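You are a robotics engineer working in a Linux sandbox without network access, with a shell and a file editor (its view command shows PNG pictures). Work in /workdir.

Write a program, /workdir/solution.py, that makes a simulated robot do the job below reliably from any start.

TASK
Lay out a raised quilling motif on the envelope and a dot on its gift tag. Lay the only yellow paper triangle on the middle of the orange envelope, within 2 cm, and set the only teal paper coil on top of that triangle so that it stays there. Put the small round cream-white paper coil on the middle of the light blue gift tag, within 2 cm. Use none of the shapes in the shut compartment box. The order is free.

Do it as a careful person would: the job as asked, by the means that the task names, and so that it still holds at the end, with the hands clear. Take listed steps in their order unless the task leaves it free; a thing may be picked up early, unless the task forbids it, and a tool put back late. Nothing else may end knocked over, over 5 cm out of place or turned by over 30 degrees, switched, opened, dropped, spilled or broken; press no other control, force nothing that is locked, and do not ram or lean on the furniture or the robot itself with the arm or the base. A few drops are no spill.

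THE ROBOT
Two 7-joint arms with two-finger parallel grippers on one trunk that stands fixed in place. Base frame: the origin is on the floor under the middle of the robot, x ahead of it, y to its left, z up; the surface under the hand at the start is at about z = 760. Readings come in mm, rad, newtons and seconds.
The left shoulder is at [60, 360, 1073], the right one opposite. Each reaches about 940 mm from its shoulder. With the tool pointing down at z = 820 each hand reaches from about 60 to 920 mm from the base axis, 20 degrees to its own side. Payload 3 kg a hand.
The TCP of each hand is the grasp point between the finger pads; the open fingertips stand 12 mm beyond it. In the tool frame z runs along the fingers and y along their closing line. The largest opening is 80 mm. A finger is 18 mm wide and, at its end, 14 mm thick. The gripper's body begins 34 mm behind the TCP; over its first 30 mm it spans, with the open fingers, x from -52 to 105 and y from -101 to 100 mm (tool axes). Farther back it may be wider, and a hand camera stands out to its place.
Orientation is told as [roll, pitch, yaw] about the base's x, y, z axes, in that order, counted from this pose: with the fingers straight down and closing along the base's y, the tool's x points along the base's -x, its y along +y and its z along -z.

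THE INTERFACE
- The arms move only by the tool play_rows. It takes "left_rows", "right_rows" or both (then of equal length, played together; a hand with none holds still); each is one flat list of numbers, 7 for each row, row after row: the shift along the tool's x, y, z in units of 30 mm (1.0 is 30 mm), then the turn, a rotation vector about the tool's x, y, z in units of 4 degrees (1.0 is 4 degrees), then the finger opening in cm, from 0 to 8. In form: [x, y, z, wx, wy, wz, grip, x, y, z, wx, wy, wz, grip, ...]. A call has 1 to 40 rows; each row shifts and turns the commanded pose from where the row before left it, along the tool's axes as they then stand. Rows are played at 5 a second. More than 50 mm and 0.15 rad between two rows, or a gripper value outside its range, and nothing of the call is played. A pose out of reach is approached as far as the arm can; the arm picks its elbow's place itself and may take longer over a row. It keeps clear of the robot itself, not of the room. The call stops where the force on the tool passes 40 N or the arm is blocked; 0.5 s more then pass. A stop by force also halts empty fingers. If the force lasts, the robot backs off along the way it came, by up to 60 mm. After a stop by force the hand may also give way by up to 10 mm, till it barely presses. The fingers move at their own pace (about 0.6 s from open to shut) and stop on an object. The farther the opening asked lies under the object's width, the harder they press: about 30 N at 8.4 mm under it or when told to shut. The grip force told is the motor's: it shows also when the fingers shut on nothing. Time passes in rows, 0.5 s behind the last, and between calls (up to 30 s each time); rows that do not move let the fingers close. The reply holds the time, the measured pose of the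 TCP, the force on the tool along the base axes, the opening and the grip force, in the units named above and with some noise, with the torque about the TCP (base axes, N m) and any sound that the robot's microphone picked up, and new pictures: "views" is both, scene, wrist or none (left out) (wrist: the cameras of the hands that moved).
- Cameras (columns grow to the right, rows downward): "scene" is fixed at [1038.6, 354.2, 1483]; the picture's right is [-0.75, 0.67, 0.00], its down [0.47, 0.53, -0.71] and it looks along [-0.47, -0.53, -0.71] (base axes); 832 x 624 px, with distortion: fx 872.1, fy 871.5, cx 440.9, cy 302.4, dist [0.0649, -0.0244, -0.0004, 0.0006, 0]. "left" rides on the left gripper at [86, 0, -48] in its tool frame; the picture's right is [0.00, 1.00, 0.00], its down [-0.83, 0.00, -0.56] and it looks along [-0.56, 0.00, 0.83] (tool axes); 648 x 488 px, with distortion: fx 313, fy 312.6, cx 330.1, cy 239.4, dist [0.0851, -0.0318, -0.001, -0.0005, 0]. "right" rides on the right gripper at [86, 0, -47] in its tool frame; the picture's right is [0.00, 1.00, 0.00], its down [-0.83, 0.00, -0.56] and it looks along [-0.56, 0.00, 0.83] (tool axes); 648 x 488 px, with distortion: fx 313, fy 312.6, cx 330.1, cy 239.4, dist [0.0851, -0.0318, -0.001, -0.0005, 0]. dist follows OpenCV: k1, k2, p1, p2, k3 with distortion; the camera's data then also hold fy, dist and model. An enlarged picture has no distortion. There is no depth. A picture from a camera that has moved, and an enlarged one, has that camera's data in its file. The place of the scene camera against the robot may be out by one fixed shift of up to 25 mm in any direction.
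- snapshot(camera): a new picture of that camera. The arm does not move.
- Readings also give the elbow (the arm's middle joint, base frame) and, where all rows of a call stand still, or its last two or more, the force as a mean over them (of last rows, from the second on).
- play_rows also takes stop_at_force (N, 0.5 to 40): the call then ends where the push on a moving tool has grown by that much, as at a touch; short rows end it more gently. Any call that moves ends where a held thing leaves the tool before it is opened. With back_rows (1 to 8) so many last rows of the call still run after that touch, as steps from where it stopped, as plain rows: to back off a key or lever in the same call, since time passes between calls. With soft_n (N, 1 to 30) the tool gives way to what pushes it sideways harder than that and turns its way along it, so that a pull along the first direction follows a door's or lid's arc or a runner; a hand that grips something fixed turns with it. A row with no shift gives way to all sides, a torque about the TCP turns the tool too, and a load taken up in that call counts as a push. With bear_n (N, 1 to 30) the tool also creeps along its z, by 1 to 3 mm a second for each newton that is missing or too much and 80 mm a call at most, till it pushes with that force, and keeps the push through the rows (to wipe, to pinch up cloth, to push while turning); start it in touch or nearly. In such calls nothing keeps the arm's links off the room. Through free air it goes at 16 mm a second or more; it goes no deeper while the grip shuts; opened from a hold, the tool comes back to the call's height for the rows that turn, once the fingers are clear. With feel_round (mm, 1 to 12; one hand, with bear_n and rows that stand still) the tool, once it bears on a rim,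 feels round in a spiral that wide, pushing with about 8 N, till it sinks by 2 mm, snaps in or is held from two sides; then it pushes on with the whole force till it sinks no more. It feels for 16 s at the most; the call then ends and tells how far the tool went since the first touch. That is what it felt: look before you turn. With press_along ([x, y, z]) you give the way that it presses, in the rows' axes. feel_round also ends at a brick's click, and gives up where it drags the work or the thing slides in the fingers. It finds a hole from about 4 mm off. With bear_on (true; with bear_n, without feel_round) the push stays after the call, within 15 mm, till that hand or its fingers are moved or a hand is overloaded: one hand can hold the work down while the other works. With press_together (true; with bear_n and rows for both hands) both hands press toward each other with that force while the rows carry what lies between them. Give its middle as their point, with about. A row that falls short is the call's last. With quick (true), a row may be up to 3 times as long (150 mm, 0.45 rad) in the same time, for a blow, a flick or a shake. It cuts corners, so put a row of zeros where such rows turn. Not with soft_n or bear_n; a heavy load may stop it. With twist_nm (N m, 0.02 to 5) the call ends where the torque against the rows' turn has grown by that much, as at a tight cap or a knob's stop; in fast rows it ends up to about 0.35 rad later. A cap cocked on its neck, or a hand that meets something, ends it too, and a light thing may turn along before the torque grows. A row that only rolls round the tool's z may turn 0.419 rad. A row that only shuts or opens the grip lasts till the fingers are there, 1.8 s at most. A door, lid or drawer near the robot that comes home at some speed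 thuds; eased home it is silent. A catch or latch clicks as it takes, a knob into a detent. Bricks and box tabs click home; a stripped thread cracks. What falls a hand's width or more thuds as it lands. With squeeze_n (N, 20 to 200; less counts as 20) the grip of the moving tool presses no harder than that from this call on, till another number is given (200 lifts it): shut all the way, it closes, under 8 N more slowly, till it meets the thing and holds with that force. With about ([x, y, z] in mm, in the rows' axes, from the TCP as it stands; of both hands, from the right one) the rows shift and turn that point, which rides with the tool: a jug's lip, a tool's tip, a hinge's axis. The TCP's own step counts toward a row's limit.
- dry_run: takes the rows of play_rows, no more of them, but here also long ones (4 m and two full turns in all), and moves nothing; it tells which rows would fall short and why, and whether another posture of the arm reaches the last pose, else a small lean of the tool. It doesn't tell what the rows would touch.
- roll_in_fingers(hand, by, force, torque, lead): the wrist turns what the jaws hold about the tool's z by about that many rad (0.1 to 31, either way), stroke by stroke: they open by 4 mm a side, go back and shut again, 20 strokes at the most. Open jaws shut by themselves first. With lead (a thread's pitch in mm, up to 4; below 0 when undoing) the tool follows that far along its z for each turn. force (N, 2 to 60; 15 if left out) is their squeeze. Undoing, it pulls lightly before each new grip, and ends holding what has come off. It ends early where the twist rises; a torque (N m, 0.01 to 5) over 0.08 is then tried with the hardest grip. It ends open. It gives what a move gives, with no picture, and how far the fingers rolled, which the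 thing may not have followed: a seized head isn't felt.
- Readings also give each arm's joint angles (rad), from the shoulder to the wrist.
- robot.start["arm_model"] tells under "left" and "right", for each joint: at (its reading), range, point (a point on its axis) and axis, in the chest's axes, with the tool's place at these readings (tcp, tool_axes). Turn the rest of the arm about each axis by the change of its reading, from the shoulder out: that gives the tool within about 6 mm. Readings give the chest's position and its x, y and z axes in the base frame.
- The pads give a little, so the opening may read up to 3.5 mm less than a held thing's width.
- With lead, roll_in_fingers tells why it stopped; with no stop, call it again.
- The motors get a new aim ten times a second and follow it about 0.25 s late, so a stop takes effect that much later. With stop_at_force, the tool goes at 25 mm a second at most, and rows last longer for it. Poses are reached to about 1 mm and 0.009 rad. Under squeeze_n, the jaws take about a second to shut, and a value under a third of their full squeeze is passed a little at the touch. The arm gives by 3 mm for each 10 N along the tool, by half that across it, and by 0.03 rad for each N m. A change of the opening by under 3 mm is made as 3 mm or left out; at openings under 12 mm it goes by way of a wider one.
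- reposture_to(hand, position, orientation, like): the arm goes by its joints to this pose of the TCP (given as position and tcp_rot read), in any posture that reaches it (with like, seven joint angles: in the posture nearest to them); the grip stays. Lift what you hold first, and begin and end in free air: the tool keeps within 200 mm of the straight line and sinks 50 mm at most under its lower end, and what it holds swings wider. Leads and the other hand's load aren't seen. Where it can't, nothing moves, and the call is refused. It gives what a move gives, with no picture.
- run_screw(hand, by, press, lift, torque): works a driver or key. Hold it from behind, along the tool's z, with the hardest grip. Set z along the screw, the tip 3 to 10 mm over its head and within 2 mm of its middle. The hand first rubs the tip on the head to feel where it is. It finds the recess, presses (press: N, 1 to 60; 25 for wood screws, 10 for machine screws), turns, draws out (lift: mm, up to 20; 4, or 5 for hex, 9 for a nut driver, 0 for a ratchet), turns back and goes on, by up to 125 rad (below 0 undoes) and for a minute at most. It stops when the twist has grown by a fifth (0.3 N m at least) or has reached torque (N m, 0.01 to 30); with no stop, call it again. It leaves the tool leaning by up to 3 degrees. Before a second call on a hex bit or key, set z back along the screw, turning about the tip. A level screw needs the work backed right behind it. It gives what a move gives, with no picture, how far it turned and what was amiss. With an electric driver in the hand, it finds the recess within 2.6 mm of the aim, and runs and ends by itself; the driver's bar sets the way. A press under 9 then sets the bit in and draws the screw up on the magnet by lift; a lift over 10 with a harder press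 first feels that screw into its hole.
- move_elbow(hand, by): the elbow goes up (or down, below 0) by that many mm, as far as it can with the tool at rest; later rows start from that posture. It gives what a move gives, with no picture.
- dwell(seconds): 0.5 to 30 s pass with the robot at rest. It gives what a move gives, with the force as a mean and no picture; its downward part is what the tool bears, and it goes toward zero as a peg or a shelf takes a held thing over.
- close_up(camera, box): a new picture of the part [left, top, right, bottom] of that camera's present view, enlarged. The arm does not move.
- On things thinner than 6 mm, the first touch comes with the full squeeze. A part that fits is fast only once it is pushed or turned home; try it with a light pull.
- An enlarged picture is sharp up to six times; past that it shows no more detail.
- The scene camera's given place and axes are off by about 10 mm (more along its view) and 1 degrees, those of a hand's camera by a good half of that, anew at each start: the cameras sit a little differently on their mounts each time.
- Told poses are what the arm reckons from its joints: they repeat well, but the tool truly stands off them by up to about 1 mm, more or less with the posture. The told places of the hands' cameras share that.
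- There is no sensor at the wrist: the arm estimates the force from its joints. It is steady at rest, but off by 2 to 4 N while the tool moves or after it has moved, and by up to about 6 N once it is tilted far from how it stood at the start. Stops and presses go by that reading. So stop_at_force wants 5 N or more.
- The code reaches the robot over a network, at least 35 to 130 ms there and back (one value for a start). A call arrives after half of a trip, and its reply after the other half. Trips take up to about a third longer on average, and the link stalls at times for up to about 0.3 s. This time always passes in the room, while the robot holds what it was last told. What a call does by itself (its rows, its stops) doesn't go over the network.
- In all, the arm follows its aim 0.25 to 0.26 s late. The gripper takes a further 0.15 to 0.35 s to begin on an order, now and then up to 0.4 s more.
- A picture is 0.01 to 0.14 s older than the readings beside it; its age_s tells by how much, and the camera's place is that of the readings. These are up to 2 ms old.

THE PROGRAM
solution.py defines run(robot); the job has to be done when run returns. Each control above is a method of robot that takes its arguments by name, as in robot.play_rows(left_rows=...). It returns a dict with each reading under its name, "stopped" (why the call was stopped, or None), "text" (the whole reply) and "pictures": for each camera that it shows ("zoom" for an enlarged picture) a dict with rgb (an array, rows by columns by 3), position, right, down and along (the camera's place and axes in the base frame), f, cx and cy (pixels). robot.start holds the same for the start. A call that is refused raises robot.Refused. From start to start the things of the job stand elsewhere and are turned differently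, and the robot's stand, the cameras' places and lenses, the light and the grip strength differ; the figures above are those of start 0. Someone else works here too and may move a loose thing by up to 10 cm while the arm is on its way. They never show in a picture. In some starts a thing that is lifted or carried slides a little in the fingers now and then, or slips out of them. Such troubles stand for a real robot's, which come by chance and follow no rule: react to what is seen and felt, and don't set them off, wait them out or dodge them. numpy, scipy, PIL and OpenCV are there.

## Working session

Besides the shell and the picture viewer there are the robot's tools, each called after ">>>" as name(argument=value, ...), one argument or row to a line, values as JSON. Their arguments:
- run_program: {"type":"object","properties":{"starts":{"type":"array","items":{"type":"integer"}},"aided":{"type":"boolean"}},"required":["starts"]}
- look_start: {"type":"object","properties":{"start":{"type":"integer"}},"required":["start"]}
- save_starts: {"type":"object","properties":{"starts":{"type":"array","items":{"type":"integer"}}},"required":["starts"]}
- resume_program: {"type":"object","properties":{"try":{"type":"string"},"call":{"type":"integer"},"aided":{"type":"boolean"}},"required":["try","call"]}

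Start 0 reads:
t: 0.0
left_position: [615.4, 263.8, 1001.4]
left_tcp_rot: [0.0, 0.0, 0.0]
left_ft_force: [0.0, 0.0, 0.0]
left_ft_torque: [0.0, 0.0, 0.0]
left_gripper_width: 80.0
left_gripper_force: 0.1
left_joint angles: [0.094, 0.124, 0.079, 2.101, -0.012, 0.918, 0.18]
left_elbow: [180.2, 342.0, 1375.8]
right_position: [483.2, -221.0, 979.5]
right_tcp_rot: [0.0, 0.0, 0.0]
right_ft_force: [0.0, 0.0, 0.0]
right_ft_torque: [0.0, 0.0, 0.0]
right_gripper_width: 80.0
right_gripper_force: 0.0
right_joint angles: [0.206, -0.175, 0.112, 2.525, 0.028, 0.789, 0.297]
right_elbow: [82.9, -345.8, 1398.0]
chest position: [0.0, -0.0, 1072.9]
chest axes: [[1.0, 0.0, 0.0], [0.0, 1.0, 0.0], [0.0, 0.0, 1.0]]
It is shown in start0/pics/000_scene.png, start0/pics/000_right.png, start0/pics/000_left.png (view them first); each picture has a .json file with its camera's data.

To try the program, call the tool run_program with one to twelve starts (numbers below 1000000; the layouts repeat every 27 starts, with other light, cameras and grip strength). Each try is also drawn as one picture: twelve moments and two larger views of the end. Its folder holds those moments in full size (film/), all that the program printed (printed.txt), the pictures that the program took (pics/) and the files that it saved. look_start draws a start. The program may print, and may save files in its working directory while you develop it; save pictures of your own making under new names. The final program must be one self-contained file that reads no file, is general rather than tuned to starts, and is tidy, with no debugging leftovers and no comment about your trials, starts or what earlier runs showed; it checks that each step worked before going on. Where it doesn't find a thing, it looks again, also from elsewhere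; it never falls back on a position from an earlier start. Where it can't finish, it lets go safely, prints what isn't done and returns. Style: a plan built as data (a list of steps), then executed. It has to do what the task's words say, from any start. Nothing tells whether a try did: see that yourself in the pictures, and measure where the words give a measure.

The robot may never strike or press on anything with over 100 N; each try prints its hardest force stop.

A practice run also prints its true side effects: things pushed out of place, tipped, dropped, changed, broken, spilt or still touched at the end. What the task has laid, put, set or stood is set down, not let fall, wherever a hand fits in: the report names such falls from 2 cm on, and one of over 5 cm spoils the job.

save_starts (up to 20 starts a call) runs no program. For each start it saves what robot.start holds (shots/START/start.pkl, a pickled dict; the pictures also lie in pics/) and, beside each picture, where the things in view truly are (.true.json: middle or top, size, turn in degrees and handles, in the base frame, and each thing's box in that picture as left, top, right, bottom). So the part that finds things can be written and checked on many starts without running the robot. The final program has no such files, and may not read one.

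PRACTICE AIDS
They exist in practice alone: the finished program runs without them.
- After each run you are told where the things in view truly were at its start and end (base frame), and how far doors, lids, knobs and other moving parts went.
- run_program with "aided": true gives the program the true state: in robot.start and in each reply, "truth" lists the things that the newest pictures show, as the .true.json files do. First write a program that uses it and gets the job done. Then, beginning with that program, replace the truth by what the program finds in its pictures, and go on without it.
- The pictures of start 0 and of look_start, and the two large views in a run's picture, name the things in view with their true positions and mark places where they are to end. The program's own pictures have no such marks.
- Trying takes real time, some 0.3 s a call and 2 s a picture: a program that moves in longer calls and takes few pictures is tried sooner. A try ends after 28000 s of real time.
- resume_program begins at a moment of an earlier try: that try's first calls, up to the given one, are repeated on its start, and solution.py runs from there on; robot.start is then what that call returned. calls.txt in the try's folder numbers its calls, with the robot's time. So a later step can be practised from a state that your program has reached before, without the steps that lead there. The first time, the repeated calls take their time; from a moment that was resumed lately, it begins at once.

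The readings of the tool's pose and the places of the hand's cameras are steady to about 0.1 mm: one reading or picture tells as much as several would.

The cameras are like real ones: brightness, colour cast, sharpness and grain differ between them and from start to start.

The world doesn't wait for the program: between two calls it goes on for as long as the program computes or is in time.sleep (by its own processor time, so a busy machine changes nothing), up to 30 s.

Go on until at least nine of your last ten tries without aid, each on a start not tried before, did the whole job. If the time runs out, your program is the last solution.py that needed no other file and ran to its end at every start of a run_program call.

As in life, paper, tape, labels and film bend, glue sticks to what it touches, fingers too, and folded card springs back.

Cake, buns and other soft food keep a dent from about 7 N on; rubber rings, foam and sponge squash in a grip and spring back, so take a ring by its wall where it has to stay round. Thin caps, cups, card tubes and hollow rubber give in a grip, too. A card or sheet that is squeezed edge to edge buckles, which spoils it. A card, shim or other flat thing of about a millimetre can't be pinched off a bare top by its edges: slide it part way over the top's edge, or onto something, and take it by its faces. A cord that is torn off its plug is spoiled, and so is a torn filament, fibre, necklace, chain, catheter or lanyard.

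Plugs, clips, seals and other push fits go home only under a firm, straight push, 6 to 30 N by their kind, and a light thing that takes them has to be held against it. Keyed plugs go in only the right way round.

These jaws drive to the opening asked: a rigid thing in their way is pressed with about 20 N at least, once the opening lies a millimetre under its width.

```bash
cd /workdir; ls -laR . | head -50; cat start0/pics/*.json; nproc; python3 -V; pip list 2>/dev/null
```

```text
.:
total 16
drwxr-xr-x  4 agent agent 4096 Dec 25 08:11 .
drwxr-xr-x 22 root  root  4096 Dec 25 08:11 ..
drwxr-xr-x  2 agent agent 4096 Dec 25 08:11 pics
drwxr-xr-x  3 agent agent 4096 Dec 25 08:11 start0

./pics:
total 8
drwxr-xr-x 2 agent agent 4096 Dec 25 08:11 .
drwxr-xr-x 4 agent agent 4096 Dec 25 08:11 ..

./start0:
total 12
drwxr-xr-x 3 agent agent 4096 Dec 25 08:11 .
drwxr-xr-x 4 agent agent 4096 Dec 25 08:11 ..
drwxr-xr-x 2 agent agent 4096 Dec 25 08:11 pics

./start0/pics:
total 1496
drwxr-xr-x 2 agent agent   4096 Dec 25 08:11 .
drwxr-xr-x 3 agent agent   4096 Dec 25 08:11 ..
-rw-r--r-- 1 agent agent    273 Jan  1  1970 000_left.json
-rw-r--r-- 1 agent agent 425683 Jan  1  1970 000_left.png
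-rw-r--r-- 1 agent agent    275 Jan  1  1970 000_right.json
-rw-r--r-- 1 agent agent 339356 Jan  1  1970 000_right.png
-rw-r--r-- 1 agent agent    275 Jan  1  1970 000_scene.json
-rw-r--r-- 1 agent agent 744794 Jan  1  1970 000_scene.png
{"position": [529.8, 263.8, 1048.4], "right": [0.0002, 1.0, -0.0009], "down": [0.8278, 0.0004, 0.5611], "along": [0.5611, -0.0009, -0.8278], "f": 313.0, "cx": 330.1, "cy": 239.4, "fy": 312.6, "dist": [0.0851, -0.0318, -0.001, -0.0005, 0], "model": "radial", "age_s": 0.045}{"position": [397.6, -220.5, 1027.0], "right": [0.0002, 1.0, -0.0002], "down": [0.8268, -0.0002, 0.5626], "along": [0.5626, -0.0003, -0.8268], "f": 313.0, "cx": 330.1, "cy": 239.4, "fy": 312.6, "dist": [0.0851, -0.0318, -0.001, -0.0005, 0], "model": "radial", "age_s": 0.033}{"position": [1038.6, 354.2, 1483.0], "right": [-0.7465, 0.6654, 0.0], "down": [0.4717, 0.5291, -0.7054], "along": [-0.4694, -0.5266, -0.7088], "f": 872.1, "cx": 440.9, "cy": 302.4, "fy": 871.5, "dist": [0.0649, -0.0244, -0.0004, 0.0006, 0], "model": "radial", "age_s": 0.05}2
Python 3.13.15
```

View /workdir/start0/pics/000_scene.png

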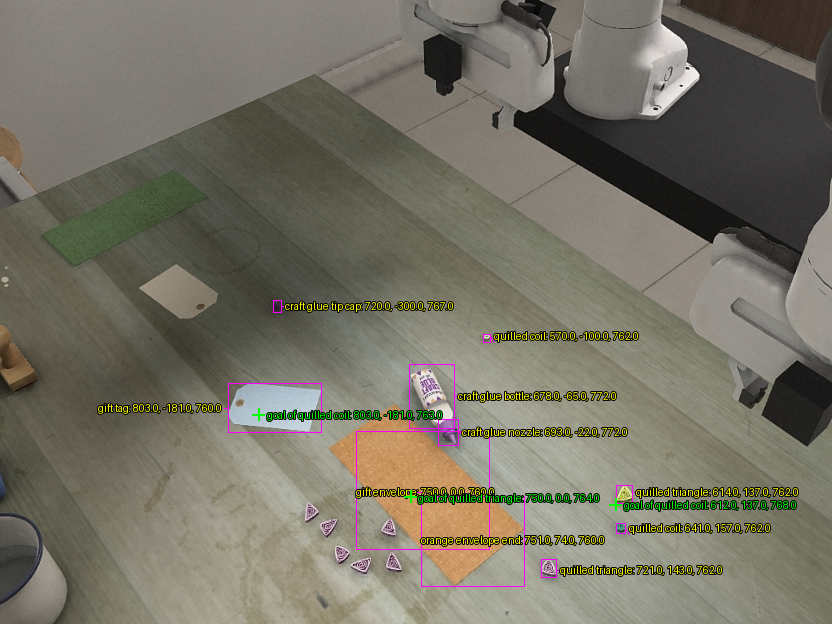

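View /workdir/start0/pics/000_right.png

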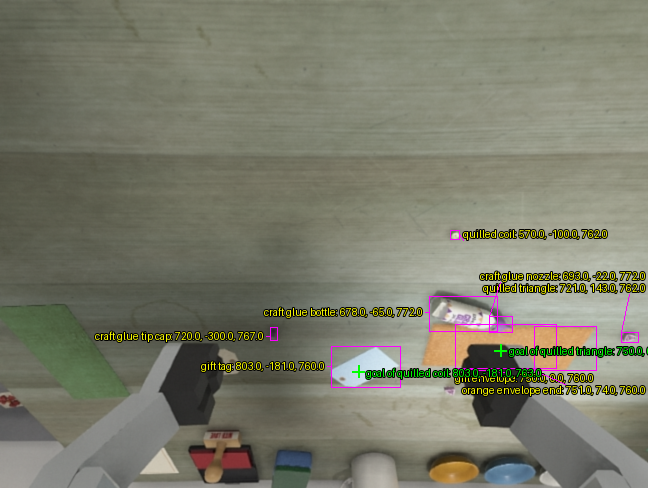

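View /workdir/start0/pics/000_left.png

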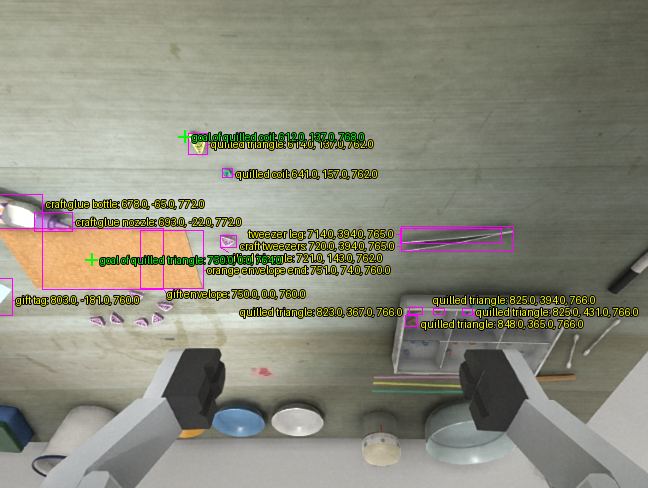

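>>> save_starts(
  starts=[0,1,2,3,4,5,6,7,8,9,10,11,12,13,14,15,16,17,18,19],
)

```text
shots/0: start.pkl, pics/000_scene.true.json, pics/000_right.true.json, pics/000_left.true.json
shots/1: start.pkl, pics/000_scene.true.json, pics/000_right.true.json, pics/000_left.true.json
shots/2: start.pkl, pics/000_scene.true.json, pics/000_right.true.json, pics/000_left.true.json
shots/3: start.pkl, pics/000_scene.true.json, pics/000_right.true.json, pics/000_left.true.json
shots/4: start.pkl, pics/000_scene.true.json, pics/000_right.true.json, pics/000_left.true.json
shots/5: start.pkl, pics/000_scene.true.json, pics/000_right.true.json, pics/000_left.true.json
shots/6: start.pkl, pics/000_scene.true.json, pics/000_right.true.json, pics/000_left.true.json
shots/7: start.pkl, pics/000_scene.true.json, pics/000_right.true.json, pics/000_left.true.json
shots/8: start.pkl, pics/000_scene.true.json, pics/000_right.true.json, pics/000_left.true.json
shots/9: start.pkl, pics/000_scene.true.json, pics/000_right.true.json, pics/000_left.true.json
shots/10: start.pkl, pics/000_scene.true.json, pics/000_right.true.json, pics/000_left.true.json
shots/11: start.pkl, pics/000_scene.true.json, pics/000_right.true.json, pics/000_left.true.json
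shots/12: start.pkl, pics/000_scene.true.json, pics/000_right.true.json, pics/000_left.true.json
shots/13: start.pkl, pics/000_scene.true.json, pics/000_right.true.json, pics/000_left.true.json
shots/14: start.pkl, pics/000_scene.true.json, pics/000_right.true.json, pics/000_left.true.json
shots/15: start.pkl, pics/000_scene.true.json, pics/000_right.true.json, pics/000_left.true.json
shots/16: start.pkl, pics/000_scene.true.json, pics/000_right.true.json, pics/000_left.true.json
shots/17: start.pkl, pics/000_scene.true.json, pics/000_right.true.json, pics/000_left.true.json
shots/18: start.pkl, pics/000_scene.true.json, pics/000_right.true.json, pics/000_left.true.json
shots/19: start.pkl, pics/000_scene.true.json, pics/000_right.true.json, pics/000_left.true.json
```

```bash
cd /workdir; ls -R shots/0; for c in scene left right; do cat shots/0/pics/000_$c.true.json; echo; done; python3 -c "
import pickle
s=pickle.load(open('shots/0/start.pkl','rb'))
for k,v in s.items():
    if k=='pictures':
        for c,p in v.items(): print(c,{a:(b if a!='rgb' else b.shape) for a,b in p.items()})
    else: print(k,v)
"
```

```text
shots/0:
pics
start.pkl

shots/0/pics:
000_left.json
000_left.png
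000_left.true.json
000_right.json
000_right.png
000_right.true.json
000_scene.json
000_scene.png
000_scene.true.json
{"time_s": 0.0, "things": [{"name": "quilled triangle", "centre": [614.0, 137.0, 762.0], "size": [18.0, 15.0, 5.0], "yaw": -5.0, "tilt": 0, "foot_top_z": [760.0, 765.0], "box": [616, 485, 632, 503]}, {"name": "gift envelope", "centre": [750.0, 0.0, 760.0], "size": [195.0, 86.0, 1.0], "yaw": -91.0, "tilt": 0, "foot_top_z": [760.0, 761.0], "box": [356, 431, 489, 549]}, {"name": "quilled coil", "centre": [641.0, 157.0, 762.0], "size": [8.0, 8.0, 5.0], "yaw": -110.0, "tilt": 0, "foot_top_z": [760.0, 765.0], "box": [616, 523, 625, 533]}, {"name": "quilled coil", "centre": [570.0, -100.0, 762.0], "size": [7.0, 7.0, 5.0], "yaw": -90.0, "tilt": 0, "foot_top_z": [760.0, 765.0], "box": [483, 334, 490, 342]}, {"name": "gift tag", "centre": [803.0, -181.0, 760.0], "size": [90.0, 55.0, 0.0], "yaw": 131.0, "tilt": 0, "foot_top_z": [760.0, 760.0], "box": [228, 383, 321, 432]}, {"name": "tweezer leg", "centre": [714.0, 394.0, 765.0], "moves": "turns", "axis": [0.0, -0.02, 1.0], "pivot": [707.0, 438.0, 766.0], "now": -0.0, "shut_open": [0.0, 6.0]}, {"name": "quilled triangle", "centre": [721.0, 143.0, 762.0], "size": [15.0, 14.0, 5.0], "yaw": -90.0, "tilt": 0, "foot_top_z": [760.0, 765.0], "box": [541, 559, 556, 577]}, {"name": "craft tweezers", "centre": [720.0, 394.0, 765.0], "size": [115.0, 8.0, 10.0], "yaw": -78.0, "tilt": 1, "foot_top_z": [758.0, 771.0]}, {"name": "craft glue bottle", "centre": [678.0, -65.0, 772.0], "size": [25.0, 25.0, 86.0], "yaw": -20.0, "tilt": 90, "foot_top_z": [758.0, 786.0], "box": [409, 364, 454, 428]}, {"name": "craft glue tip cap", "centre": [720.0, -300.0, 767.0], "size": [8.0, 8.0, 14.0], "yaw": -90.0, "tilt": 0, "foot_top_z": [760.0, 773.0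], "box": [273, 300, 281, 312]}, {"name": "quilled triangle", "centre": [823.0, 367.0, 766.0], "size": [16.0, 16.0, 5.0], "yaw": -90.0, "tilt": 0, "foot_top_z": [764.0, 769.0]}, {"name": "orange envelope end", "centre": [751.0, 74.0, 760.0], "moves": "turns", "axis": [1.0, -0.01, 0.0], "pivot": [751.0, 50.0, 761.0], "now": 0.1, "shut_open": [0.0, 70.0], "box": [421, 496, 524, 586]}, {"name": "quilled triangle", "centre": [825.0, 394.0, 766.0], "size": [17.0, 14.0, 5.0], "yaw": -90.0, "tilt": 0, "foot_top_z": [764.0, 769.0]}, {"name": "quilled triangle", "centre": [848.0, 365.0, 766.0], "size": [16.0, 14.0, 5.0], "yaw": -90.0, "tilt": 0, "foot_top_z": [764.0, 769.0]}, {"name": "craft glue nozzle", "centre": [693.0, -22.0, 772.0], "size": [17.0, 17.0, 26.0], "yaw": -20.0, "tilt": 90, "foot_top_z": [763.0, 782.0], "box": [438, 419, 458, 445]}, {"name": "quilled triangle", "centre": [825.0, 431.0, 766.0], "size": [16.0, 16.0, 5.0], "yaw": -90.0, "tilt": 0, "foot_top_z": [764.0, 769.0]}]}
{"time_s": 0.0, "things": [{"name": "quilled triangle", "centre": [614.0, 137.0, 762.0], "size": [18.0, 15.0, 5.0], "yaw": -5.0, "tilt": 0, "foot_top_z": [760.0, 765.0], "box": [188, 133, 207, 154]}, {"name": "gift envelope", "centre": [750.0, 0.0, 760.0], "size": [195.0, 86.0, 1.0], "yaw": -91.0, "tilt": 0, "foot_top_z": [760.0, 761.0], "box": [42, 228, 163, 289]}, {"name": "quilled coil", "centre": [641.0, 157.0, 762.0], "size": [8.0, 8.0, 5.0], "yaw": -110.0, "tilt": 0, "foot_top_z": [760.0, 765.0], "box": [222, 168, 232, 177]}, {"name": "quilled coil", "centre": [570.0, -100.0, 762.0], "size": [7.0, 7.0, 5.0], "yaw": -90.0, "tilt": 0, "foot_top_z": [760.0, 765.0]}, {"name": "gift tag", "centre": [803.0, -181.0, 760.0], "size": [90.0, 55.0, 0.0], "yaw": 131.0, "tilt": 0, "foot_top_z": [760.0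, 760.0], "box": [-9, 278, 12, 315]}, {"name": "tweezer leg", "centre": [714.0, 394.0, 765.0], "moves": "turns", "axis": [0.0, -0.02, 1.0], "pivot": [707.0, 438.0, 766.0], "now": -0.0, "shut_open": [0.0, 6.0], "box": [400, 228, 501, 243]}, {"name": "quilled triangle", "centre": [721.0, 143.0, 762.0], "size": [15.0, 14.0, 5.0], "yaw": -90.0, "tilt": 0, "foot_top_z": [760.0, 765.0], "box": [220, 235, 236, 247]}, {"name": "craft tweezers", "centre": [720.0, 394.0, 765.0], "size": [115.0, 8.0, 10.0], "yaw": -78.0, "tilt": 1, "foot_top_z": [758.0, 771.0], "box": [401, 226, 513, 251]}, {"name": "craft glue bottle", "centre": [678.0, -65.0, 772.0], "size": [25.0, 25.0, 86.0], "yaw": -20.0, "tilt": 90, "foot_top_z": [758.0, 786.0], "box": [-9, 194, 42, 228]}, {"name": "craft glue tip cap", "centre": [720.0, -300.0, 767.0], "size": [8.0, 8.0, 14.0], "yaw": -90.0, "tilt": 0, "foot_top_z": [760.0, 773.0]}, {"name": "quilled triangle", "centre": [823.0, 367.0, 766.0], "size": [16.0, 16.0, 5.0], "yaw": -90.0, "tilt": 0, "foot_top_z": [764.0, 769.0], "box": [409, 307, 422, 314]}, {"name": "orange envelope end", "centre": [751.0, 74.0, 760.0], "moves": "turns", "axis": [1.0, -0.01, 0.0], "pivot": [751.0, 50.0, 761.0], "now": 0.1, "shut_open": [0.0, 70.0], "box": [140, 230, 203, 288]}, {"name": "quilled triangle", "centre": [825.0, 394.0, 766.0], "size": [17.0, 14.0, 5.0], "yaw": -90.0, "tilt": 0, "foot_top_z": [764.0, 769.0], "box": [433, 308, 444, 314]}, {"name": "quilled triangle", "centre": [848.0, 365.0, 766.0], "size": [16.0, 14.0, 5.0], "yaw": -90.0, "tilt": 0, "foot_top_z": [764.0, 769.0], "box": [405, 315, 417, 326]}, {"name": "craft glue nozzle", "centre": [693.0, -22.0, 772.0], "size": [17.0, 17.0, 26.0], "yaw": -20.0, "tilt": 90, "foot_top_z": [763.0, 782.0], "box": [34, 212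, 72, 231]}, {"name": "quilled triangle", "centre": [825.0, 431.0, 766.0], "size": [16.0, 16.0, 5.0], "yaw": -90.0, "tilt": 0, "foot_top_z": [764.0, 769.0], "box": [462, 308, 472, 315]}]}
{"time_s": 0.0, "things": [{"name": "quilled triangle", "centre": [614.0, 137.0, 762.0], "size": [18.0, 15.0, 5.0], "yaw": -5.0, "tilt": 0, "foot_top_z": [760.0, 765.0]}, {"name": "gift envelope", "centre": [750.0, 0.0, 760.0], "size": [195.0, 86.0, 1.0], "yaw": -91.0, "tilt": 0, "foot_top_z": [760.0, 761.0], "box": [455, 324, 556, 368]}, {"name": "quilled coil", "centre": [641.0, 157.0, 762.0], "size": [8.0, 8.0, 5.0], "yaw": -110.0, "tilt": 0, "foot_top_z": [760.0, 765.0]}, {"name": "quilled coil", "centre": [570.0, -100.0, 762.0], "size": [7.0, 7.0, 5.0], "yaw": -90.0, "tilt": 0, "foot_top_z": [760.0, 765.0], "box": [450, 230, 459, 239]}, {"name": "gift tag", "centre": [803.0, -181.0, 760.0], "size": [90.0, 55.0, 0.0], "yaw": 131.0, "tilt": 0, "foot_top_z": [760.0, 760.0], "box": [331, 346, 400, 387]}, {"name": "tweezer leg", "centre": [714.0, 394.0, 765.0], "moves": "turns", "axis": [0.0, -0.02, 1.0], "pivot": [707.0, 438.0, 766.0], "now": -0.0, "shut_open": [0.0, 6.0]}, {"name": "quilled triangle", "centre": [721.0, 143.0, 762.0], "size": [15.0, 14.0, 5.0], "yaw": -90.0, "tilt": 0, "foot_top_z": [760.0, 765.0], "box": [621, 332, 638, 342]}, {"name": "craft tweezers", "centre": [720.0, 394.0, 765.0], "size": [115.0, 8.0, 10.0], "yaw": -78.0, "tilt": 1, "foot_top_z": [758.0, 771.0]}, {"name": "craft glue bottle", "centre": [678.0, -65.0, 772.0], "size": [25.0, 25.0, 86.0], "yaw": -20.0, "tilt": 90, "foot_top_z": [758.0, 786.0], "box": [429, 296, 497, 331]}, {"name": "craft glue tip cap", "centre": [720.0, -300.0, 767.0], "size": [8.0, 8.0, 14.0], "yaw": -90.0, "tilt": 0, "foot_top_z":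 [760.0, 773.0], "box": [270, 327, 277, 340]}, {"name": "quilled triangle", "centre": [823.0, 367.0, 766.0], "size": [16.0, 16.0, 5.0], "yaw": -90.0, "tilt": 0, "foot_top_z": [764.0, 769.0]}, {"name": "orange envelope end", "centre": [751.0, 74.0, 760.0], "moves": "turns", "axis": [1.0, -0.01, 0.0], "pivot": [751.0, 50.0, 761.0], "now": 0.1, "shut_open": [0.0, 70.0], "box": [534, 326, 596, 370]}, {"name": "quilled triangle", "centre": [825.0, 394.0, 766.0], "size": [17.0, 14.0, 5.0], "yaw": -90.0, "tilt": 0, "foot_top_z": [764.0, 769.0]}, {"name": "quilled triangle", "centre": [848.0, 365.0, 766.0], "size": [16.0, 14.0, 5.0], "yaw": -90.0, "tilt": 0, "foot_top_z": [764.0, 769.0]}, {"name": "craft glue nozzle", "centre": [693.0, -22.0, 772.0], "size": [17.0, 17.0, 26.0], "yaw": -20.0, "tilt": 90, "foot_top_z": [763.0, 782.0], "box": [489, 316, 512, 332]}, {"name": "quilled triangle", "centre": [825.0, 431.0, 766.0], "size": [16.0, 16.0, 5.0], "yaw": -90.0, "tilt": 0, "foot_top_z": [764.0, 769.0]}]}
stopped None
text t: 0.0
left_position: [615.4, 263.8, 1001.4]
left_tcp_rot: [0.0, 0.0, 0.0]
left_ft_force: [0.0, 0.0, 0.0]
left_ft_torque: [0.0, 0.0, 0.0]
left_gripper_width: 80.0
left_gripper_force: 0.1
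left_joint angles: [0.094, 0.124, 0.079, 2.101, -0.012, 0.918, 0.18]
left_elbow: [180.2, 342.0, 1375.8]
right_position: [483.2, -221.0, 979.5]
right_tcp_rot: [0.0, 0.0, 0.0]
right_ft_force: [0.0, 0.0, 0.0]
right_ft_torque: [0.0, 0.0, 0.0]
right_gripper_width: 80.0
right_gripper_force: 0.0
right_joint angles: [0.206, -0.175, 0.112, 2.525, 0.028, 0.789, 0.297]
right_elbow: [82.9, -345.8, 1398.0]
chest position: [0.0, -0.0, 1072.9]
chest axes: [[1.0, 0.0, 0.0], [0.0, 1.0, 0.0], [0.0, 0.0, 1.0]]
t 0.0
left_position [615.4, 263.8, 1001.4]
left_tcp_rot [0.0, 0.0, 0.0]
left_ft_force [0.0, 0.0, 0.0]
left_ft_torque [0.0, 0.0, 0.0]
left_gripper_width 80.0
left_gripper_force 0.1
left_joint angles [0.094, 0.124, 0.079, 2.101, -0.012, 0.918, 0.18]
left_elbow [180.2, 342.0, 1375.8]
right_position [483.2, -221.0, 979.5]
right_tcp_rot [0.0, 0.0, 0.0]
right_ft_force [0.0, 0.0, 0.0]
right_ft_torque [0.0, 0.0, 0.0]
right_gripper_width 80.0
right_gripper_force 0.0
right_joint angles [0.206, -0.175, 0.112, 2.525, 0.028, 0.789, 0.297]
right_elbow [82.9, -345.8, 1398.0]
chest position [0.0, -0.0, 1072.9]
chest axes [[1.0, 0.0, 0.0], [0.0, 1.0, 0.0], [0.0, 0.0, 1.0]]
scene {'position': array([1038.6,  354.2, 1483. ]), 'right': array([-0.7465,  0.6654,  0.    ]), 'down': array([ 0.4717,  0.5291, -0.7054]), 'along': array([-0.4694, -0.5266, -0.7088]), 'f': 872.1, 'cx': 440.9, 'cy': 302.4, 'fy': 871.5, 'dist': array([ 0.0649, -0.0244, -0.0004,  0.0006,  0.    ]), 'model': 'radial', 'age_s': 0.05, 'rgb': (624, 832, 3)}
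right {'position': array([ 397.6, -220.5, 1027. ]), 'right': array([ 2.e-04,  1.e+00, -2.e-04]), 'down': array([ 8.268e-01, -2.000e-04,  5.626e-01]), 'along': array([ 5.626e-01, -3.000e-04, -8.268e-01]), 'f': 313.0, 'cx': 330.1, 'cy': 239.4, 'fy': 312.6, 'dist': array([ 0.0851, -0.0318, -0.001 , -0.0005,  0.    ]), 'model': 'radial', 'age_s': 0.033, 'rgb': (488, 648, 3)}
left {'position': array([ 529.8,  263.8, 1048.4]), 'right': array([ 2.e-04,  1.e+00, -9.e-04]), 'down': array([8.278e-01, 4.000e-04, 5.611e-01]), 'along': array([ 0.5611, -0.0009, -0.8278]), 'f': 313.0, 'cx': 330.1, 'cy': 239.4, 'fy': 312.6, 'dist': array([ 0.0851, -0.0318, -0.001 , -0.0005,  0.    ]), 'model': 'radial', 'age_s': 0.045, 'rgb': (488, 648, 3)}
arm_model {'left': {'at': [0.09442, 0.12427, 0.07854, 2.1005, -0.01152, 0.91787, 0.17977], 'range': [[-2.86234, 2.86234], [-1.72788, 1.72788], [-2.86234, 2.86234], [0.10472, 3.03687], [-2.86234, 2.86234], [-0.57596, 3.12414], [-3.64774, 2.07694]], 'point': [[60.0, 360.0, 0.0], [60.0, 360.0, 0.0], [99.0, 356.3, 313.6], [179.6, 342.2, 303.4], [529.1, 279.6, 135.4], [529.1, 279.6, 135.4], [615.6, 263.8, 28.3]], 'axis': [[0.0, 0.0, -1.0], [0.0944, 0.9955, 0.0], [-0.1234, 0.0117, -0.9923], [0.1717, 0.9851, -0.0097], [-0.7811, 0.1421, 0.608], [0.1786, 0.9839, -0.0006], [0.0007, 0.0004, 1.0]], 'slides': [False, False, False, False, False, False, False], 'tcp': [615.5, 263.8, -71.7], 'tool_axes': [[-1.0, -0.0003, 0.0007], [-0.0003, 1.0, -0.0004], [-0.0007, -0.0004, -1.0]]}, 'right': {'at': [0.20612, -0.17436, 0.11205, 2.52619, 0.0274, 0.78802, 0.29706], 'range': [[-2.86234, 2.86234], [-1.72788, 1.72788], [-2.86234, 2.86234], [0.10472, 3.03687], [-2.86234, 2.86234], [-0.57596, 3.12414], [-3.64774, 2.07694]], 'point': [[60.0, -360.0, 0.0], [60.0, -360.0, 0.0],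 [6.3, -371.2, 311.2], [83.5, -345.7, 325.4], [398.9, -246.7, 113.4], [398.9, -246.7, 113.4], [483.1, -220.9, 6.5]], 'axis': [[0.0, 0.0, 1.0], [-0.2047, 0.9788, 0.0], [-0.1698, -0.0355, 0.9848], [-0.3112, 0.9502, -0.0194], [0.6785, 0.2078, -0.7046], [-0.2928, 0.9562, 0.0001], [0.0008, 0.0003, -1.0]], 'slides': [False, False, False, False, False, False, False], 'tcp': [483.2, -220.9, -93.5], 'tool_axes': [[-1.0, -0.0001, -0.0008], [-0.0002, 1.0, 0.0003], [0.0008, 0.0003, -1.0]]}}
```

>>> save_starts(
  starts=[20,21,22,23,24,25,26,27,28,29,30,31,32,33,34,35,36,37,38,39],
)

```text
shots/20: start.pkl, pics/000_scene.true.json, pics/000_right.true.json, pics/000_left.true.json
shots/21: start.pkl, pics/000_scene.true.json, pics/000_right.true.json, pics/000_left.true.json
shots/22: start.pkl, pics/000_scene.true.json, pics/000_right.true.json, pics/000_left.true.json
shots/23: start.pkl, pics/000_scene.true.json, pics/000_right.true.json, pics/000_left.true.json
shots/24: start.pkl, pics/000_scene.true.json, pics/000_right.true.json, pics/000_left.true.json
shots/25: start.pkl, pics/000_scene.true.json, pics/000_right.true.json, pics/000_left.true.json
shots/26: start.pkl, pics/000_scene.true.json, pics/000_right.true.json, pics/000_left.true.json
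shots/27: start.pkl, pics/000_scene.true.json, pics/000_right.true.json, pics/000_left.true.json
shots/28: start.pkl, pics/000_scene.true.json, pics/000_right.true.json, pics/000_left.true.json
shots/29: start.pkl, pics/000_scene.true.json, pics/000_right.true.json, pics/000_left.true.json
shots/30: start.pkl, pics/000_scene.true.json, pics/000_right.true.json, pics/000_left.true.json
shots/31: start.pkl, pics/000_scene.true.json, pics/000_right.true.json, pics/000_left.true.json
shots/32: start.pkl, pics/000_scene.true.json, pics/000_right.true.json, pics/000_left.true.json
shots/33: start.pkl, pics/000_scene.true.json, pics/000_right.true.json, pics/000_left.true.json
shots/34: start.pkl, pics/000_scene.true.json, pics/000_right.true.json, pics/000_left.true.json
shots/35: start.pkl, pics/000_scene.true.json, pics/000_right.true.json, pics/000_left.true.json
shots/36: start.pkl, pics/000_scene.true.json, pics/000_right.true.json, pics/000_left.true.json
shots/37: start.pkl, pics/000_scene.true.json, pics/000_right.true.json, pics/000_left.true.json
shots/38: start.pkl, pics/000_scene.true.json, pics/000_right.true.json, pics/000_left.true.json
shots/39: start.pkl, pics/000_scene.true.json, pics/000_right.true.json, pics/000_left.true.json
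```

```bash
cd /workdir; mkdir -p dev; cat > dev/summ.py <<'E'
import pickle,json,numpy as np,sys
for i in range(int(sys.argv[1]),int(sys.argv[2])):
    s=pickle.load(open(f'shots/{i}/start.pkl','rb'))
    t=json.load(open(f'shots/{i}/pics/000_scene.true.json'))['things']
    print('---',i,'L',s['left_position'],s['left_tcp_rot'],'R',s['right_position'],s['right_tcp_rot'],'chest',s['chest position'],'cam',s['pictures']['scene']['position'],s['pictures']['scene']['f'])
    for o in t:
        if 'size' in o and o['centre'][2]<1000: print('   ',o['name'],o['centre'],o['size'],o['yaw'],'box' in o)
E
python3 dev/summ.py 0 12
```

```text
--- 0 L [615.4, 263.8, 1001.4] [0.0, 0.0, 0.0] R [483.2, -221.0, 979.5] [0.0, 0.0, 0.0] chest [0.0, -0.0, 1072.9] cam [1038.6  354.2 1483. ] 872.1
    quilled triangle [614.0, 137.0, 762.0] [18.0, 15.0, 5.0] -5.0 True
    gift envelope [750.0, 0.0, 760.0] [195.0, 86.0, 1.0] -91.0 True
    quilled coil [641.0, 157.0, 762.0] [8.0, 8.0, 5.0] -110.0 True
    quilled coil [570.0, -100.0, 762.0] [7.0, 7.0, 5.0] -90.0 True
    gift tag [803.0, -181.0, 760.0] [90.0, 55.0, 0.0] 131.0 True
    quilled triangle [721.0, 143.0, 762.0] [15.0, 14.0, 5.0] -90.0 True
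    craft tweezers [720.0, 394.0, 765.0] [115.0, 8.0, 10.0] -78.0 False
    craft glue bottle [678.0, -65.0, 772.0] [25.0, 25.0, 86.0] -20.0 True
    craft glue tip cap [720.0, -300.0, 767.0] [8.0, 8.0, 14.0] -90.0 True
    quilled triangle [823.0, 367.0, 766.0] [16.0, 16.0, 5.0] -90.0 False
    quilled triangle [825.0, 394.0, 766.0] [17.0, 14.0, 5.0] -90.0 False
    quilled triangle [848.0, 365.0, 766.0] [16.0, 14.0, 5.0] -90.0 False
    craft glue nozzle [693.0, -22.0, 772.0] [17.0, 17.0, 26.0] -20.0 True
    quilled triangle [825.0, 431.0, 766.0] [16.0, 16.0, 5.0] -90.0 False
--- 1 L [547.7, 139.1, 998.7] [0.0, 0.0, 0.0] R [623.1, -311.4, 1020.2] [0.0, 0.0, 0.0] chest [-0.1, 0.1, 1073.1] cam [ 988.3  502.1 1066.3] 825.0
    quilled triangle [507.0, 171.0, 762.0] [18.0, 15.0, 5.0] 145.0 True
    gift envelope [700.0, 0.0, 760.0] [195.0, 86.0, 1.0] -91.0 True
    quilled coil [580.0, 192.0, 762.0] [8.0, 8.0, 5.0] -59.0 True
    quilled coil [495.0, -119.0, 762.0] [7.0, 7.0, 5.0] 112.0 True
    gift tag [684.0, -214.0, 760.0] [90.0, 55.0, 0.0] -41.0 True
    craft glue tip cap [670.0, -300.0, 767.0] [8.0, 8.0, 14.0] -90.0 True
    quilled triangle [671.0, 143.0, 762.0] [15.0, 14.0, 5.0] -90.0 True
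    craft glue nozzle [643.0, -22.0, 772.0] [17.0, 17.0, 26.0] -20.0 True
    gift tag [740.0, -400.0, 760.0] [90.0, 55.0, 0.0] -82.0 True
    craft glue bottle [628.0, -65.0, 772.0] [25.0, 25.0, 86.0] -20.0 True
    quilled triangle [753.0, 16.0, 762.0] [17.0, 15.0, 5.0] -90.0 True
    quilled triangle [773.0, 46.0, 762.0] [19.0, 13.0, 5.0] -90.0 True
    quilled triangle [794.0, 28.0, 762.0] [15.0, 18.0, 5.0] -90.0 True
--- 2 L [585.9, 169.0, 972.5] [0.0, 0.0, 0.0] R [520.4, -314.8, 950.6] [0.0, 0.0, 0.0] chest [0.1, 0.1, 1073.0] cam [ 986.7 -176.8 1493. ] 725.3
    quilled triangle [505.0, 98.0, 762.0] [18.0, 15.0, 5.0] 17.0 True
    gift envelope [700.0, 0.0, 760.0] [195.0, 86.0, 1.0] -91.0 True
    quilled coil [543.0, 94.0, 762.0] [8.0, 8.0, 5.0] -75.0 True
    quilled coil [436.0, -167.0, 762.0] [7.0, 7.0, 5.0] -159.0 True
    gift tag [594.0, -383.0, 760.0] [90.0, 55.0, 0.0] -98.0 True
    quilled triangle [671.0, 143.0, 762.0] [15.0, 14.0, 5.0] -90.0 True
    craft glue tip cap [670.0, -300.0, 767.0] [8.0, 8.0, 14.0] -90.0 True
    craft glue nozzle [643.0, -22.0, 772.0] [17.0, 17.0, 26.0] -20.0 True
    gift tag [740.0, -400.0, 760.0] [90.0, 55.0, 0.0] -82.0 True
    quilled triangle [773.0, 46.0, 762.0] [19.0, 13.0, 5.0] -90.0 True
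    quilled triangle [753.0, 16.0, 762.0] [17.0, 15.0, 5.0] -90.0 True
    craft glue bottle [628.0, -65.0, 772.0] [25.0, 25.0, 86.0] -20.0 True
    craft tweezers [670.0, 394.0, 765.0] [115.0, 8.0, 10.0] -78.0 False
    quilled triangle [794.0, 28.0, 762.0] [15.0, 18.0, 5.0] -90.0 True
--- 3 L [554.2, 316.2, 979.8] [0.0, 0.0, 0.0] R [559.0, -170.4, 984.6] [0.0, 0.0, 0.001] chest [0.0, -0.1, 1072.9] cam [ 756.2  774.3 1121.7] 872.1
    quilled triangle [611.0, 122.0, 762.0] [18.0, 15.0, 5.0] 139.0 True
    gift envelope [750.0, 0.0, 760.0] [195.0, 86.0, 1.0] -91.0 True
    quilled coil [607.0, 249.0, 762.0] [8.0, 8.0, 5.0] -128.0 True
    quilled coil [542.0, -99.0, 762.0] [7.0, 7.0, 5.0] -57.0 True
    gift tag [708.0, -179.0, 760.0] [90.0, 55.0, 0.0] -146.0 True
    craft glue bottle [678.0, -65.0, 772.0] [25.0, 25.0, 86.0] -20.0 True
    craft tweezers [720.0, 394.0, 765.0] [115.0, 8.0, 10.0] -78.0 False
    craft glue nozzle [693.0, -22.0, 772.0] [17.0, 17.0, 26.0] -20.0 True
    craft glue tip cap [720.0, -300.0, 767.0] [8.0, 8.0, 14.0] -90.0 True
    quilled triangle [721.0, 143.0, 762.0] [15.0, 14.0, 5.0] -90.0 True
    quilled triangle [848.0, 365.0, 766.0] [16.0, 14.0, 5.0] -90.0 False
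    quilled triangle [803.0, 16.0, 762.0] [17.0, 15.0, 5.0] -90.0 True
--- 4 L [629.5, 143.4, 955.7] [0.0, 0.0, 0.0] R [530.2, -431.1, 978.2] [0.0, 0.0, 0.0] chest [-0.0, -0.0, 1072.9] cam [  62.2 -701.9 1356.8] 872.1
    quilled triangle [468.0, 66.0, 762.0] [18.0, 15.0, 5.0] -90.0 True
    gift envelope [650.0, 0.0, 760.0] [195.0, 86.0, 1.0] -91.0 True
    quilled coil [524.0, 25.0, 762.0] [8.0, 8.0, 5.0] -76.0 True
    quilled coil [333.0, -215.0, 762.0] [7.0, 7.0, 5.0] -172.0 True
    gift tag [565.0, -302.0, 760.0] [90.0, 55.0, 0.0] -93.0 True
    quilled triangle [621.0, 143.0, 762.0] [15.0, 14.0, 5.0] -90.0 True
    quilled triangle [723.0, 46.0, 762.0] [19.0, 13.0, 5.0] -90.0 True
    quilled triangle [703.0, 16.0, 762.0] [17.0, 15.0, 5.0] -90.0 True
    craft glue nozzle [593.0, -22.0, 772.0] [17.0, 17.0, 26.0] -20.0 True
    quilled triangle [744.0, 28.0, 762.0] [15.0, 18.0, 5.0] -90.0 True
    craft glue tip cap [620.0, -300.0, 767.0] [8.0, 8.0, 14.0] -90.0 True
    quilled triangle [753.0, 5.0, 762.0] [15.0, 14.0, 5.0] -90.0 True
    gift tag [690.0, -400.0, 760.0] [90.0, 55.0, 0.0] -82.0 True
    quilled triangle [743.0, -24.0, 762.0] [14.0, 18.0, 5.0] -90.0 True
--- 5 L [579.4, 144.7, 970.4] [0.0, 0.0, 0.0] R [478.4, -283.6, 944.7] [0.0, 0.0, -0.002] chest [0.1, 0.1, 1072.9] cam [ 344.2 -763.7 1418. ] 798.1
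    quilled triangle [384.0, 43.0, 762.0] [18.0, 15.0, 5.0] -19.0 True
    gift envelope [650.0, -50.0, 760.0] [195.0, 86.0, 1.0] -91.0 True
    quilled coil [487.0, -31.0, 762.0] [8.0, 8.0, 5.0] 50.0 True
    quilled coil [425.0, -171.0, 762.0] [7.0, 7.0, 5.0] 102.0 True
    gift tag [737.0, -293.0, 760.0] [90.0, 55.0, 0.0] 45.0 True
    quilled triangle [621.0, 93.0, 762.0] [15.0, 14.0, 5.0] -90.0 False
    craft glue tip cap [620.0, -350.0, 767.0] [8.0, 8.0, 14.0] -90.0 True
    craft glue bottle [578.0, -115.0, 772.0] [25.0, 25.0, 86.0] -20.0 False
    craft glue nozzle [593.0, -72.0, 772.0] [17.0, 17.0, 26.0] -20.0 False
    quilled triangle [723.0, -5.0, 762.0] [19.0, 13.0, 5.0] -90.0 True
    craft tweezers [620.0, 344.0, 765.0] [115.0, 8.0, 10.0] -78.0 False
    quilled triangle [703.0, -34.0, 762.0] [17.0, 15.0, 5.0] -90.0 True
--- 6 L [552.4, 175.2, 1011.4] [0.0, 0.0, 0.0] R [545.3, -317.2, 1008.9] [0.0, 0.002, 0.0] chest [-0.0, -0.1, 1072.9] cam [ 948.4  -96.5 1496. ] 708.9
    quilled triangle [554.0, 99.0, 762.0] [18.0, 15.0, 5.0] 149.0 True
    gift envelope [700.0, -50.0, 760.0] [195.0, 86.0, 1.0] -91.0 True
    quilled coil [583.0, 192.0, 762.0] [8.0, 8.0, 5.0] 88.0 True
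    quilled coil [468.0, -193.0, 762.0] [7.0, 7.0, 5.0] -111.0 True
    gift tag [624.0, -239.0, 760.0] [90.0, 55.0, 0.0] 42.0 True
    craft glue tip cap [670.0, -350.0, 767.0] [8.0, 8.0, 14.0] -90.0 True
    quilled triangle [671.0, 93.0, 762.0] [15.0, 14.0, 5.0] -90.0 True
    craft glue bottle [628.0, -115.0, 772.0] [25.0, 25.0, 86.0] -20.0 True
    craft tweezers [670.0, 344.0, 765.0] [115.0, 8.0, 10.0] -78.0 True
    gift tag [740.0, -450.0, 760.0] [90.0, 55.0, 0.0] -82.0 True
    craft glue nozzle [643.0, -72.0, 772.0] [17.0, 17.0, 26.0] -20.0 True
    quilled triangle [773.0, 317.0, 766.0] [16.0, 16.0, 5.0] -90.0 True
--- 7 L [612.2, 240.4, 1021.6] [0.0, 0.0, 0.0] R [470.6, -237.0, 1026.1] [0.0, 0.0, 0.0] chest [-0.1, 0.0, 1073.1] cam [1020.3 -258.1 1451.2] 759.8
    quilled triangle [643.0, 175.0, 762.0] [18.0, 15.0, 5.0] -169.0 True
    gift envelope [750.0, 0.0, 760.0] [195.0, 86.0, 1.0] -91.0 True
    quilled coil [673.0, 201.0, 762.0] [8.0, 8.0, 5.0] -8.0 True
    quilled coil [389.0, -226.0, 762.0] [7.0, 7.0, 5.0] 155.0 True
    gift tag [704.0, -160.0, 760.0] [90.0, 55.0, 0.0] 178.0 True
    quilled triangle [721.0, 143.0, 762.0] [15.0, 14.0, 5.0] -90.0 True
    craft tweezers [720.0, 394.0, 765.0] [115.0, 8.0, 10.0] -78.0 True
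    quilled triangle [823.0, 367.0, 766.0] [16.0, 16.0, 5.0] -90.0 True
    craft glue tip cap [720.0, -300.0, 767.0] [8.0, 8.0, 14.0] -90.0 True
    quilled triangle [825.0, 394.0, 766.0] [17.0, 14.0, 5.0] -90.0 True
    craft glue bottle [678.0, -65.0, 772.0] [25.0, 25.0, 86.0] -20.0 True
    quilled triangle [848.0, 365.0, 766.0] [16.0, 14.0, 5.0] -90.0 False
    craft glue nozzle [693.0, -22.0, 772.0] [17.0, 17.0, 26.0] -20.0 True
    quilled triangle [825.0, 431.0, 766.0] [16.0, 16.0, 5.0] -90.0 False
--- 8 L [503.0, 187.7, 1045.6] [0.0, 0.0, 0.0] R [528.9, -201.2, 944.2] [0.0, -0.002, 0.002] chest [-0.1, -0.1, 1073.0] cam [ 679.4 -709.2 1377.7] 718.0
    quilled triangle [591.0, 129.0, 762.0] [18.0, 15.0, 5.0] -43.0 True
    gift envelope [700.0, 0.0, 760.0] [195.0, 86.0, 1.0] -91.0 True
    quilled coil [561.0, 276.0, 762.0] [8.0, 8.0, 5.0] 33.0 True
    quilled coil [394.0, -180.0, 762.0] [7.0, 7.0, 5.0] -64.0 True
    gift tag [800.0, -210.0, 760.0] [90.0, 55.0, 0.0] -153.0 True
    craft glue bottle [628.0, -65.0, 772.0] [25.0, 25.0, 86.0] -20.0 True
    craft glue tip cap [670.0, -300.0, 767.0] [8.0, 8.0, 14.0] -90.0 True
    craft glue nozzle [643.0, -22.0, 772.0] [17.0, 17.0, 26.0] -20.0 True
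    quilled triangle [671.0, 143.0, 762.0] [15.0, 14.0, 5.0] -90.0 True
    gift tag [740.0, -400.0, 760.0] [90.0, 55.0, 0.0] -82.0 False
    quilled triangle [800.0, -50.0, 763.0] [15.0, 15.0, 5.0] -90.0 True
    quilled triangle [753.0, 16.0, 762.0] [17.0, 15.0, 5.0] -90.0 True
    quilled triangle [793.0, -24.0, 762.0] [14.0, 18.0, 5.0] -90.0 True
--- 9 L [564.1, 266.8, 979.2] [0.0, -0.002, 0.0] R [658.4, -214.9, 996.3] [0.0, 0.002, -0.002] chest [-0.0, 0.1, 1073.0] cam [ 429.3 -637.8 1315.2] 872.1
    quilled triangle [458.0, 144.0, 762.0] [18.0, 15.0, 5.0] 78.0 True
    gift envelope [700.0, 50.0, 760.0] [195.0, 86.0, 1.0] -91.0 True
    quilled coil [552.0, 67.0, 762.0] [8.0, 8.0, 5.0] 148.0 True
    quilled coil [520.0, -50.0, 762.0] [7.0, 7.0, 5.0] -90.0 True
    gift tag [693.0, -140.0, 760.0] [90.0, 55.0, 0.0] -164.0 True
    craft glue tip cap [670.0, -250.0, 767.0] [8.0, 8.0, 14.0] -90.0 False
    quilled triangle [671.0, 193.0, 762.0] [15.0, 14.0, 5.0] -90.0 True
    gift tag [740.0, -350.0, 760.0] [90.0, 55.0, 0.0] -82.0 False
    craft glue bottle [628.0, -15.0, 772.0] [25.0, 25.0, 86.0] -20.0 True
    craft tweezers [670.0, 444.0, 765.0] [115.0, 8.0, 10.0] -78.0 True
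    craft glue nozzle [643.0, 28.0, 772.0] [17.0, 17.0, 26.0] -20.0 True
    quilled triangle [774.0, 417.0, 766.0] [16.0, 16.0, 5.0] -90.0 False
--- 10 L [574.9, 187.7, 999.8] [0.0, 0.0, 0.0] R [544.3, -199.1, 1006.6] [-0.002, 0.002, 0.0] chest [-0.1, -0.1, 1073.0] cam [ 868.2 -467.9 1397.5] 677.3
    quilled triangle [420.0, 168.0, 762.0] [18.0, 15.0, 5.0] -41.0 True
    gift envelope [700.0, 50.0, 760.0] [195.0, 86.0, 1.0] -91.0 True
    quilled coil [542.0, 49.0, 762.0] [8.0, 8.0, 5.0] 170.0 True
    quilled coil [480.0, -75.0, 762.0] [7.0, 7.0, 5.0] 96.0 True
    gift tag [688.0, -179.0, 760.0] [90.0, 55.0, 0.0] -82.0 True
    quilled triangle [671.0, 193.0, 762.0] [15.0, 14.0, 5.0] -90.0 True
    craft glue tip cap [670.0, -250.0, 767.0] [8.0, 8.0, 14.0] -90.0 True
    craft glue nozzle [643.0, 28.0, 772.0] [17.0, 17.0, 26.0] -20.0 True
    craft glue bottle [628.0, -15.0, 772.0] [25.0, 25.0, 86.0] -20.0 True
    quilled triangle [753.0, 66.0, 762.0] [17.0, 15.0, 5.0] -90.0 True
    quilled triangle [774.0, 95.0, 762.0] [19.0, 13.0, 5.0] -90.0 True
    quilled triangle [794.0, 78.0, 762.0] [15.0, 18.0, 5.0] -90.0 True
    gift tag [740.0, -350.0, 760.0] [90.0, 55.0, 0.0] -82.0 False
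--- 11 L [477.8, 240.2, 979.1] [0.0, 0.0, 0.0] R [607.9, -242.0, 1039.1] [0.0, 0.0, 0.0] chest [-0.2, 0.1, 1073.1] cam [ 889.4  514.6 1411.8] 872.1
    quilled triangle [619.0, 194.0, 762.0] [18.0, 15.0, 5.0] 41.0 True
    gift envelope [700.0, 50.0, 760.0] [195.0, 86.0, 1.0] -91.0 True
    quilled coil [562.0, 57.0, 762.0] [8.0, 8.0, 5.0] 123.0 True
    quilled coil [520.0, -50.0, 762.0] [7.0, 7.0, 5.0] -90.0 True
    gift tag [754.0, -252.0, 760.0] [90.0, 55.0, 0.0] -35.0 True
    craft glue tip cap [670.0, -250.0, 767.0] [8.0, 8.0, 14.0] -90.0 True
    quilled triangle [671.0, 193.0, 762.0] [15.0, 14.0, 5.0] -90.0 True
    gift tag [740.0, -350.0, 760.0] [90.0, 55.0, 0.0] -82.0 True
    craft glue nozzle [643.0, 28.0, 772.0] [17.0, 17.0, 26.0] -20.0 True
    craft glue bottle [628.0, -15.0, 772.0] [25.0, 25.0, 86.0] -20.0 True
    craft tweezers [670.0, 444.0, 765.0] [115.0, 8.0, 10.0] -78.0 False
    quilled triangle [753.0, 66.0, 762.0] [17.0, 15.0, 5.0] -90.0 True
```

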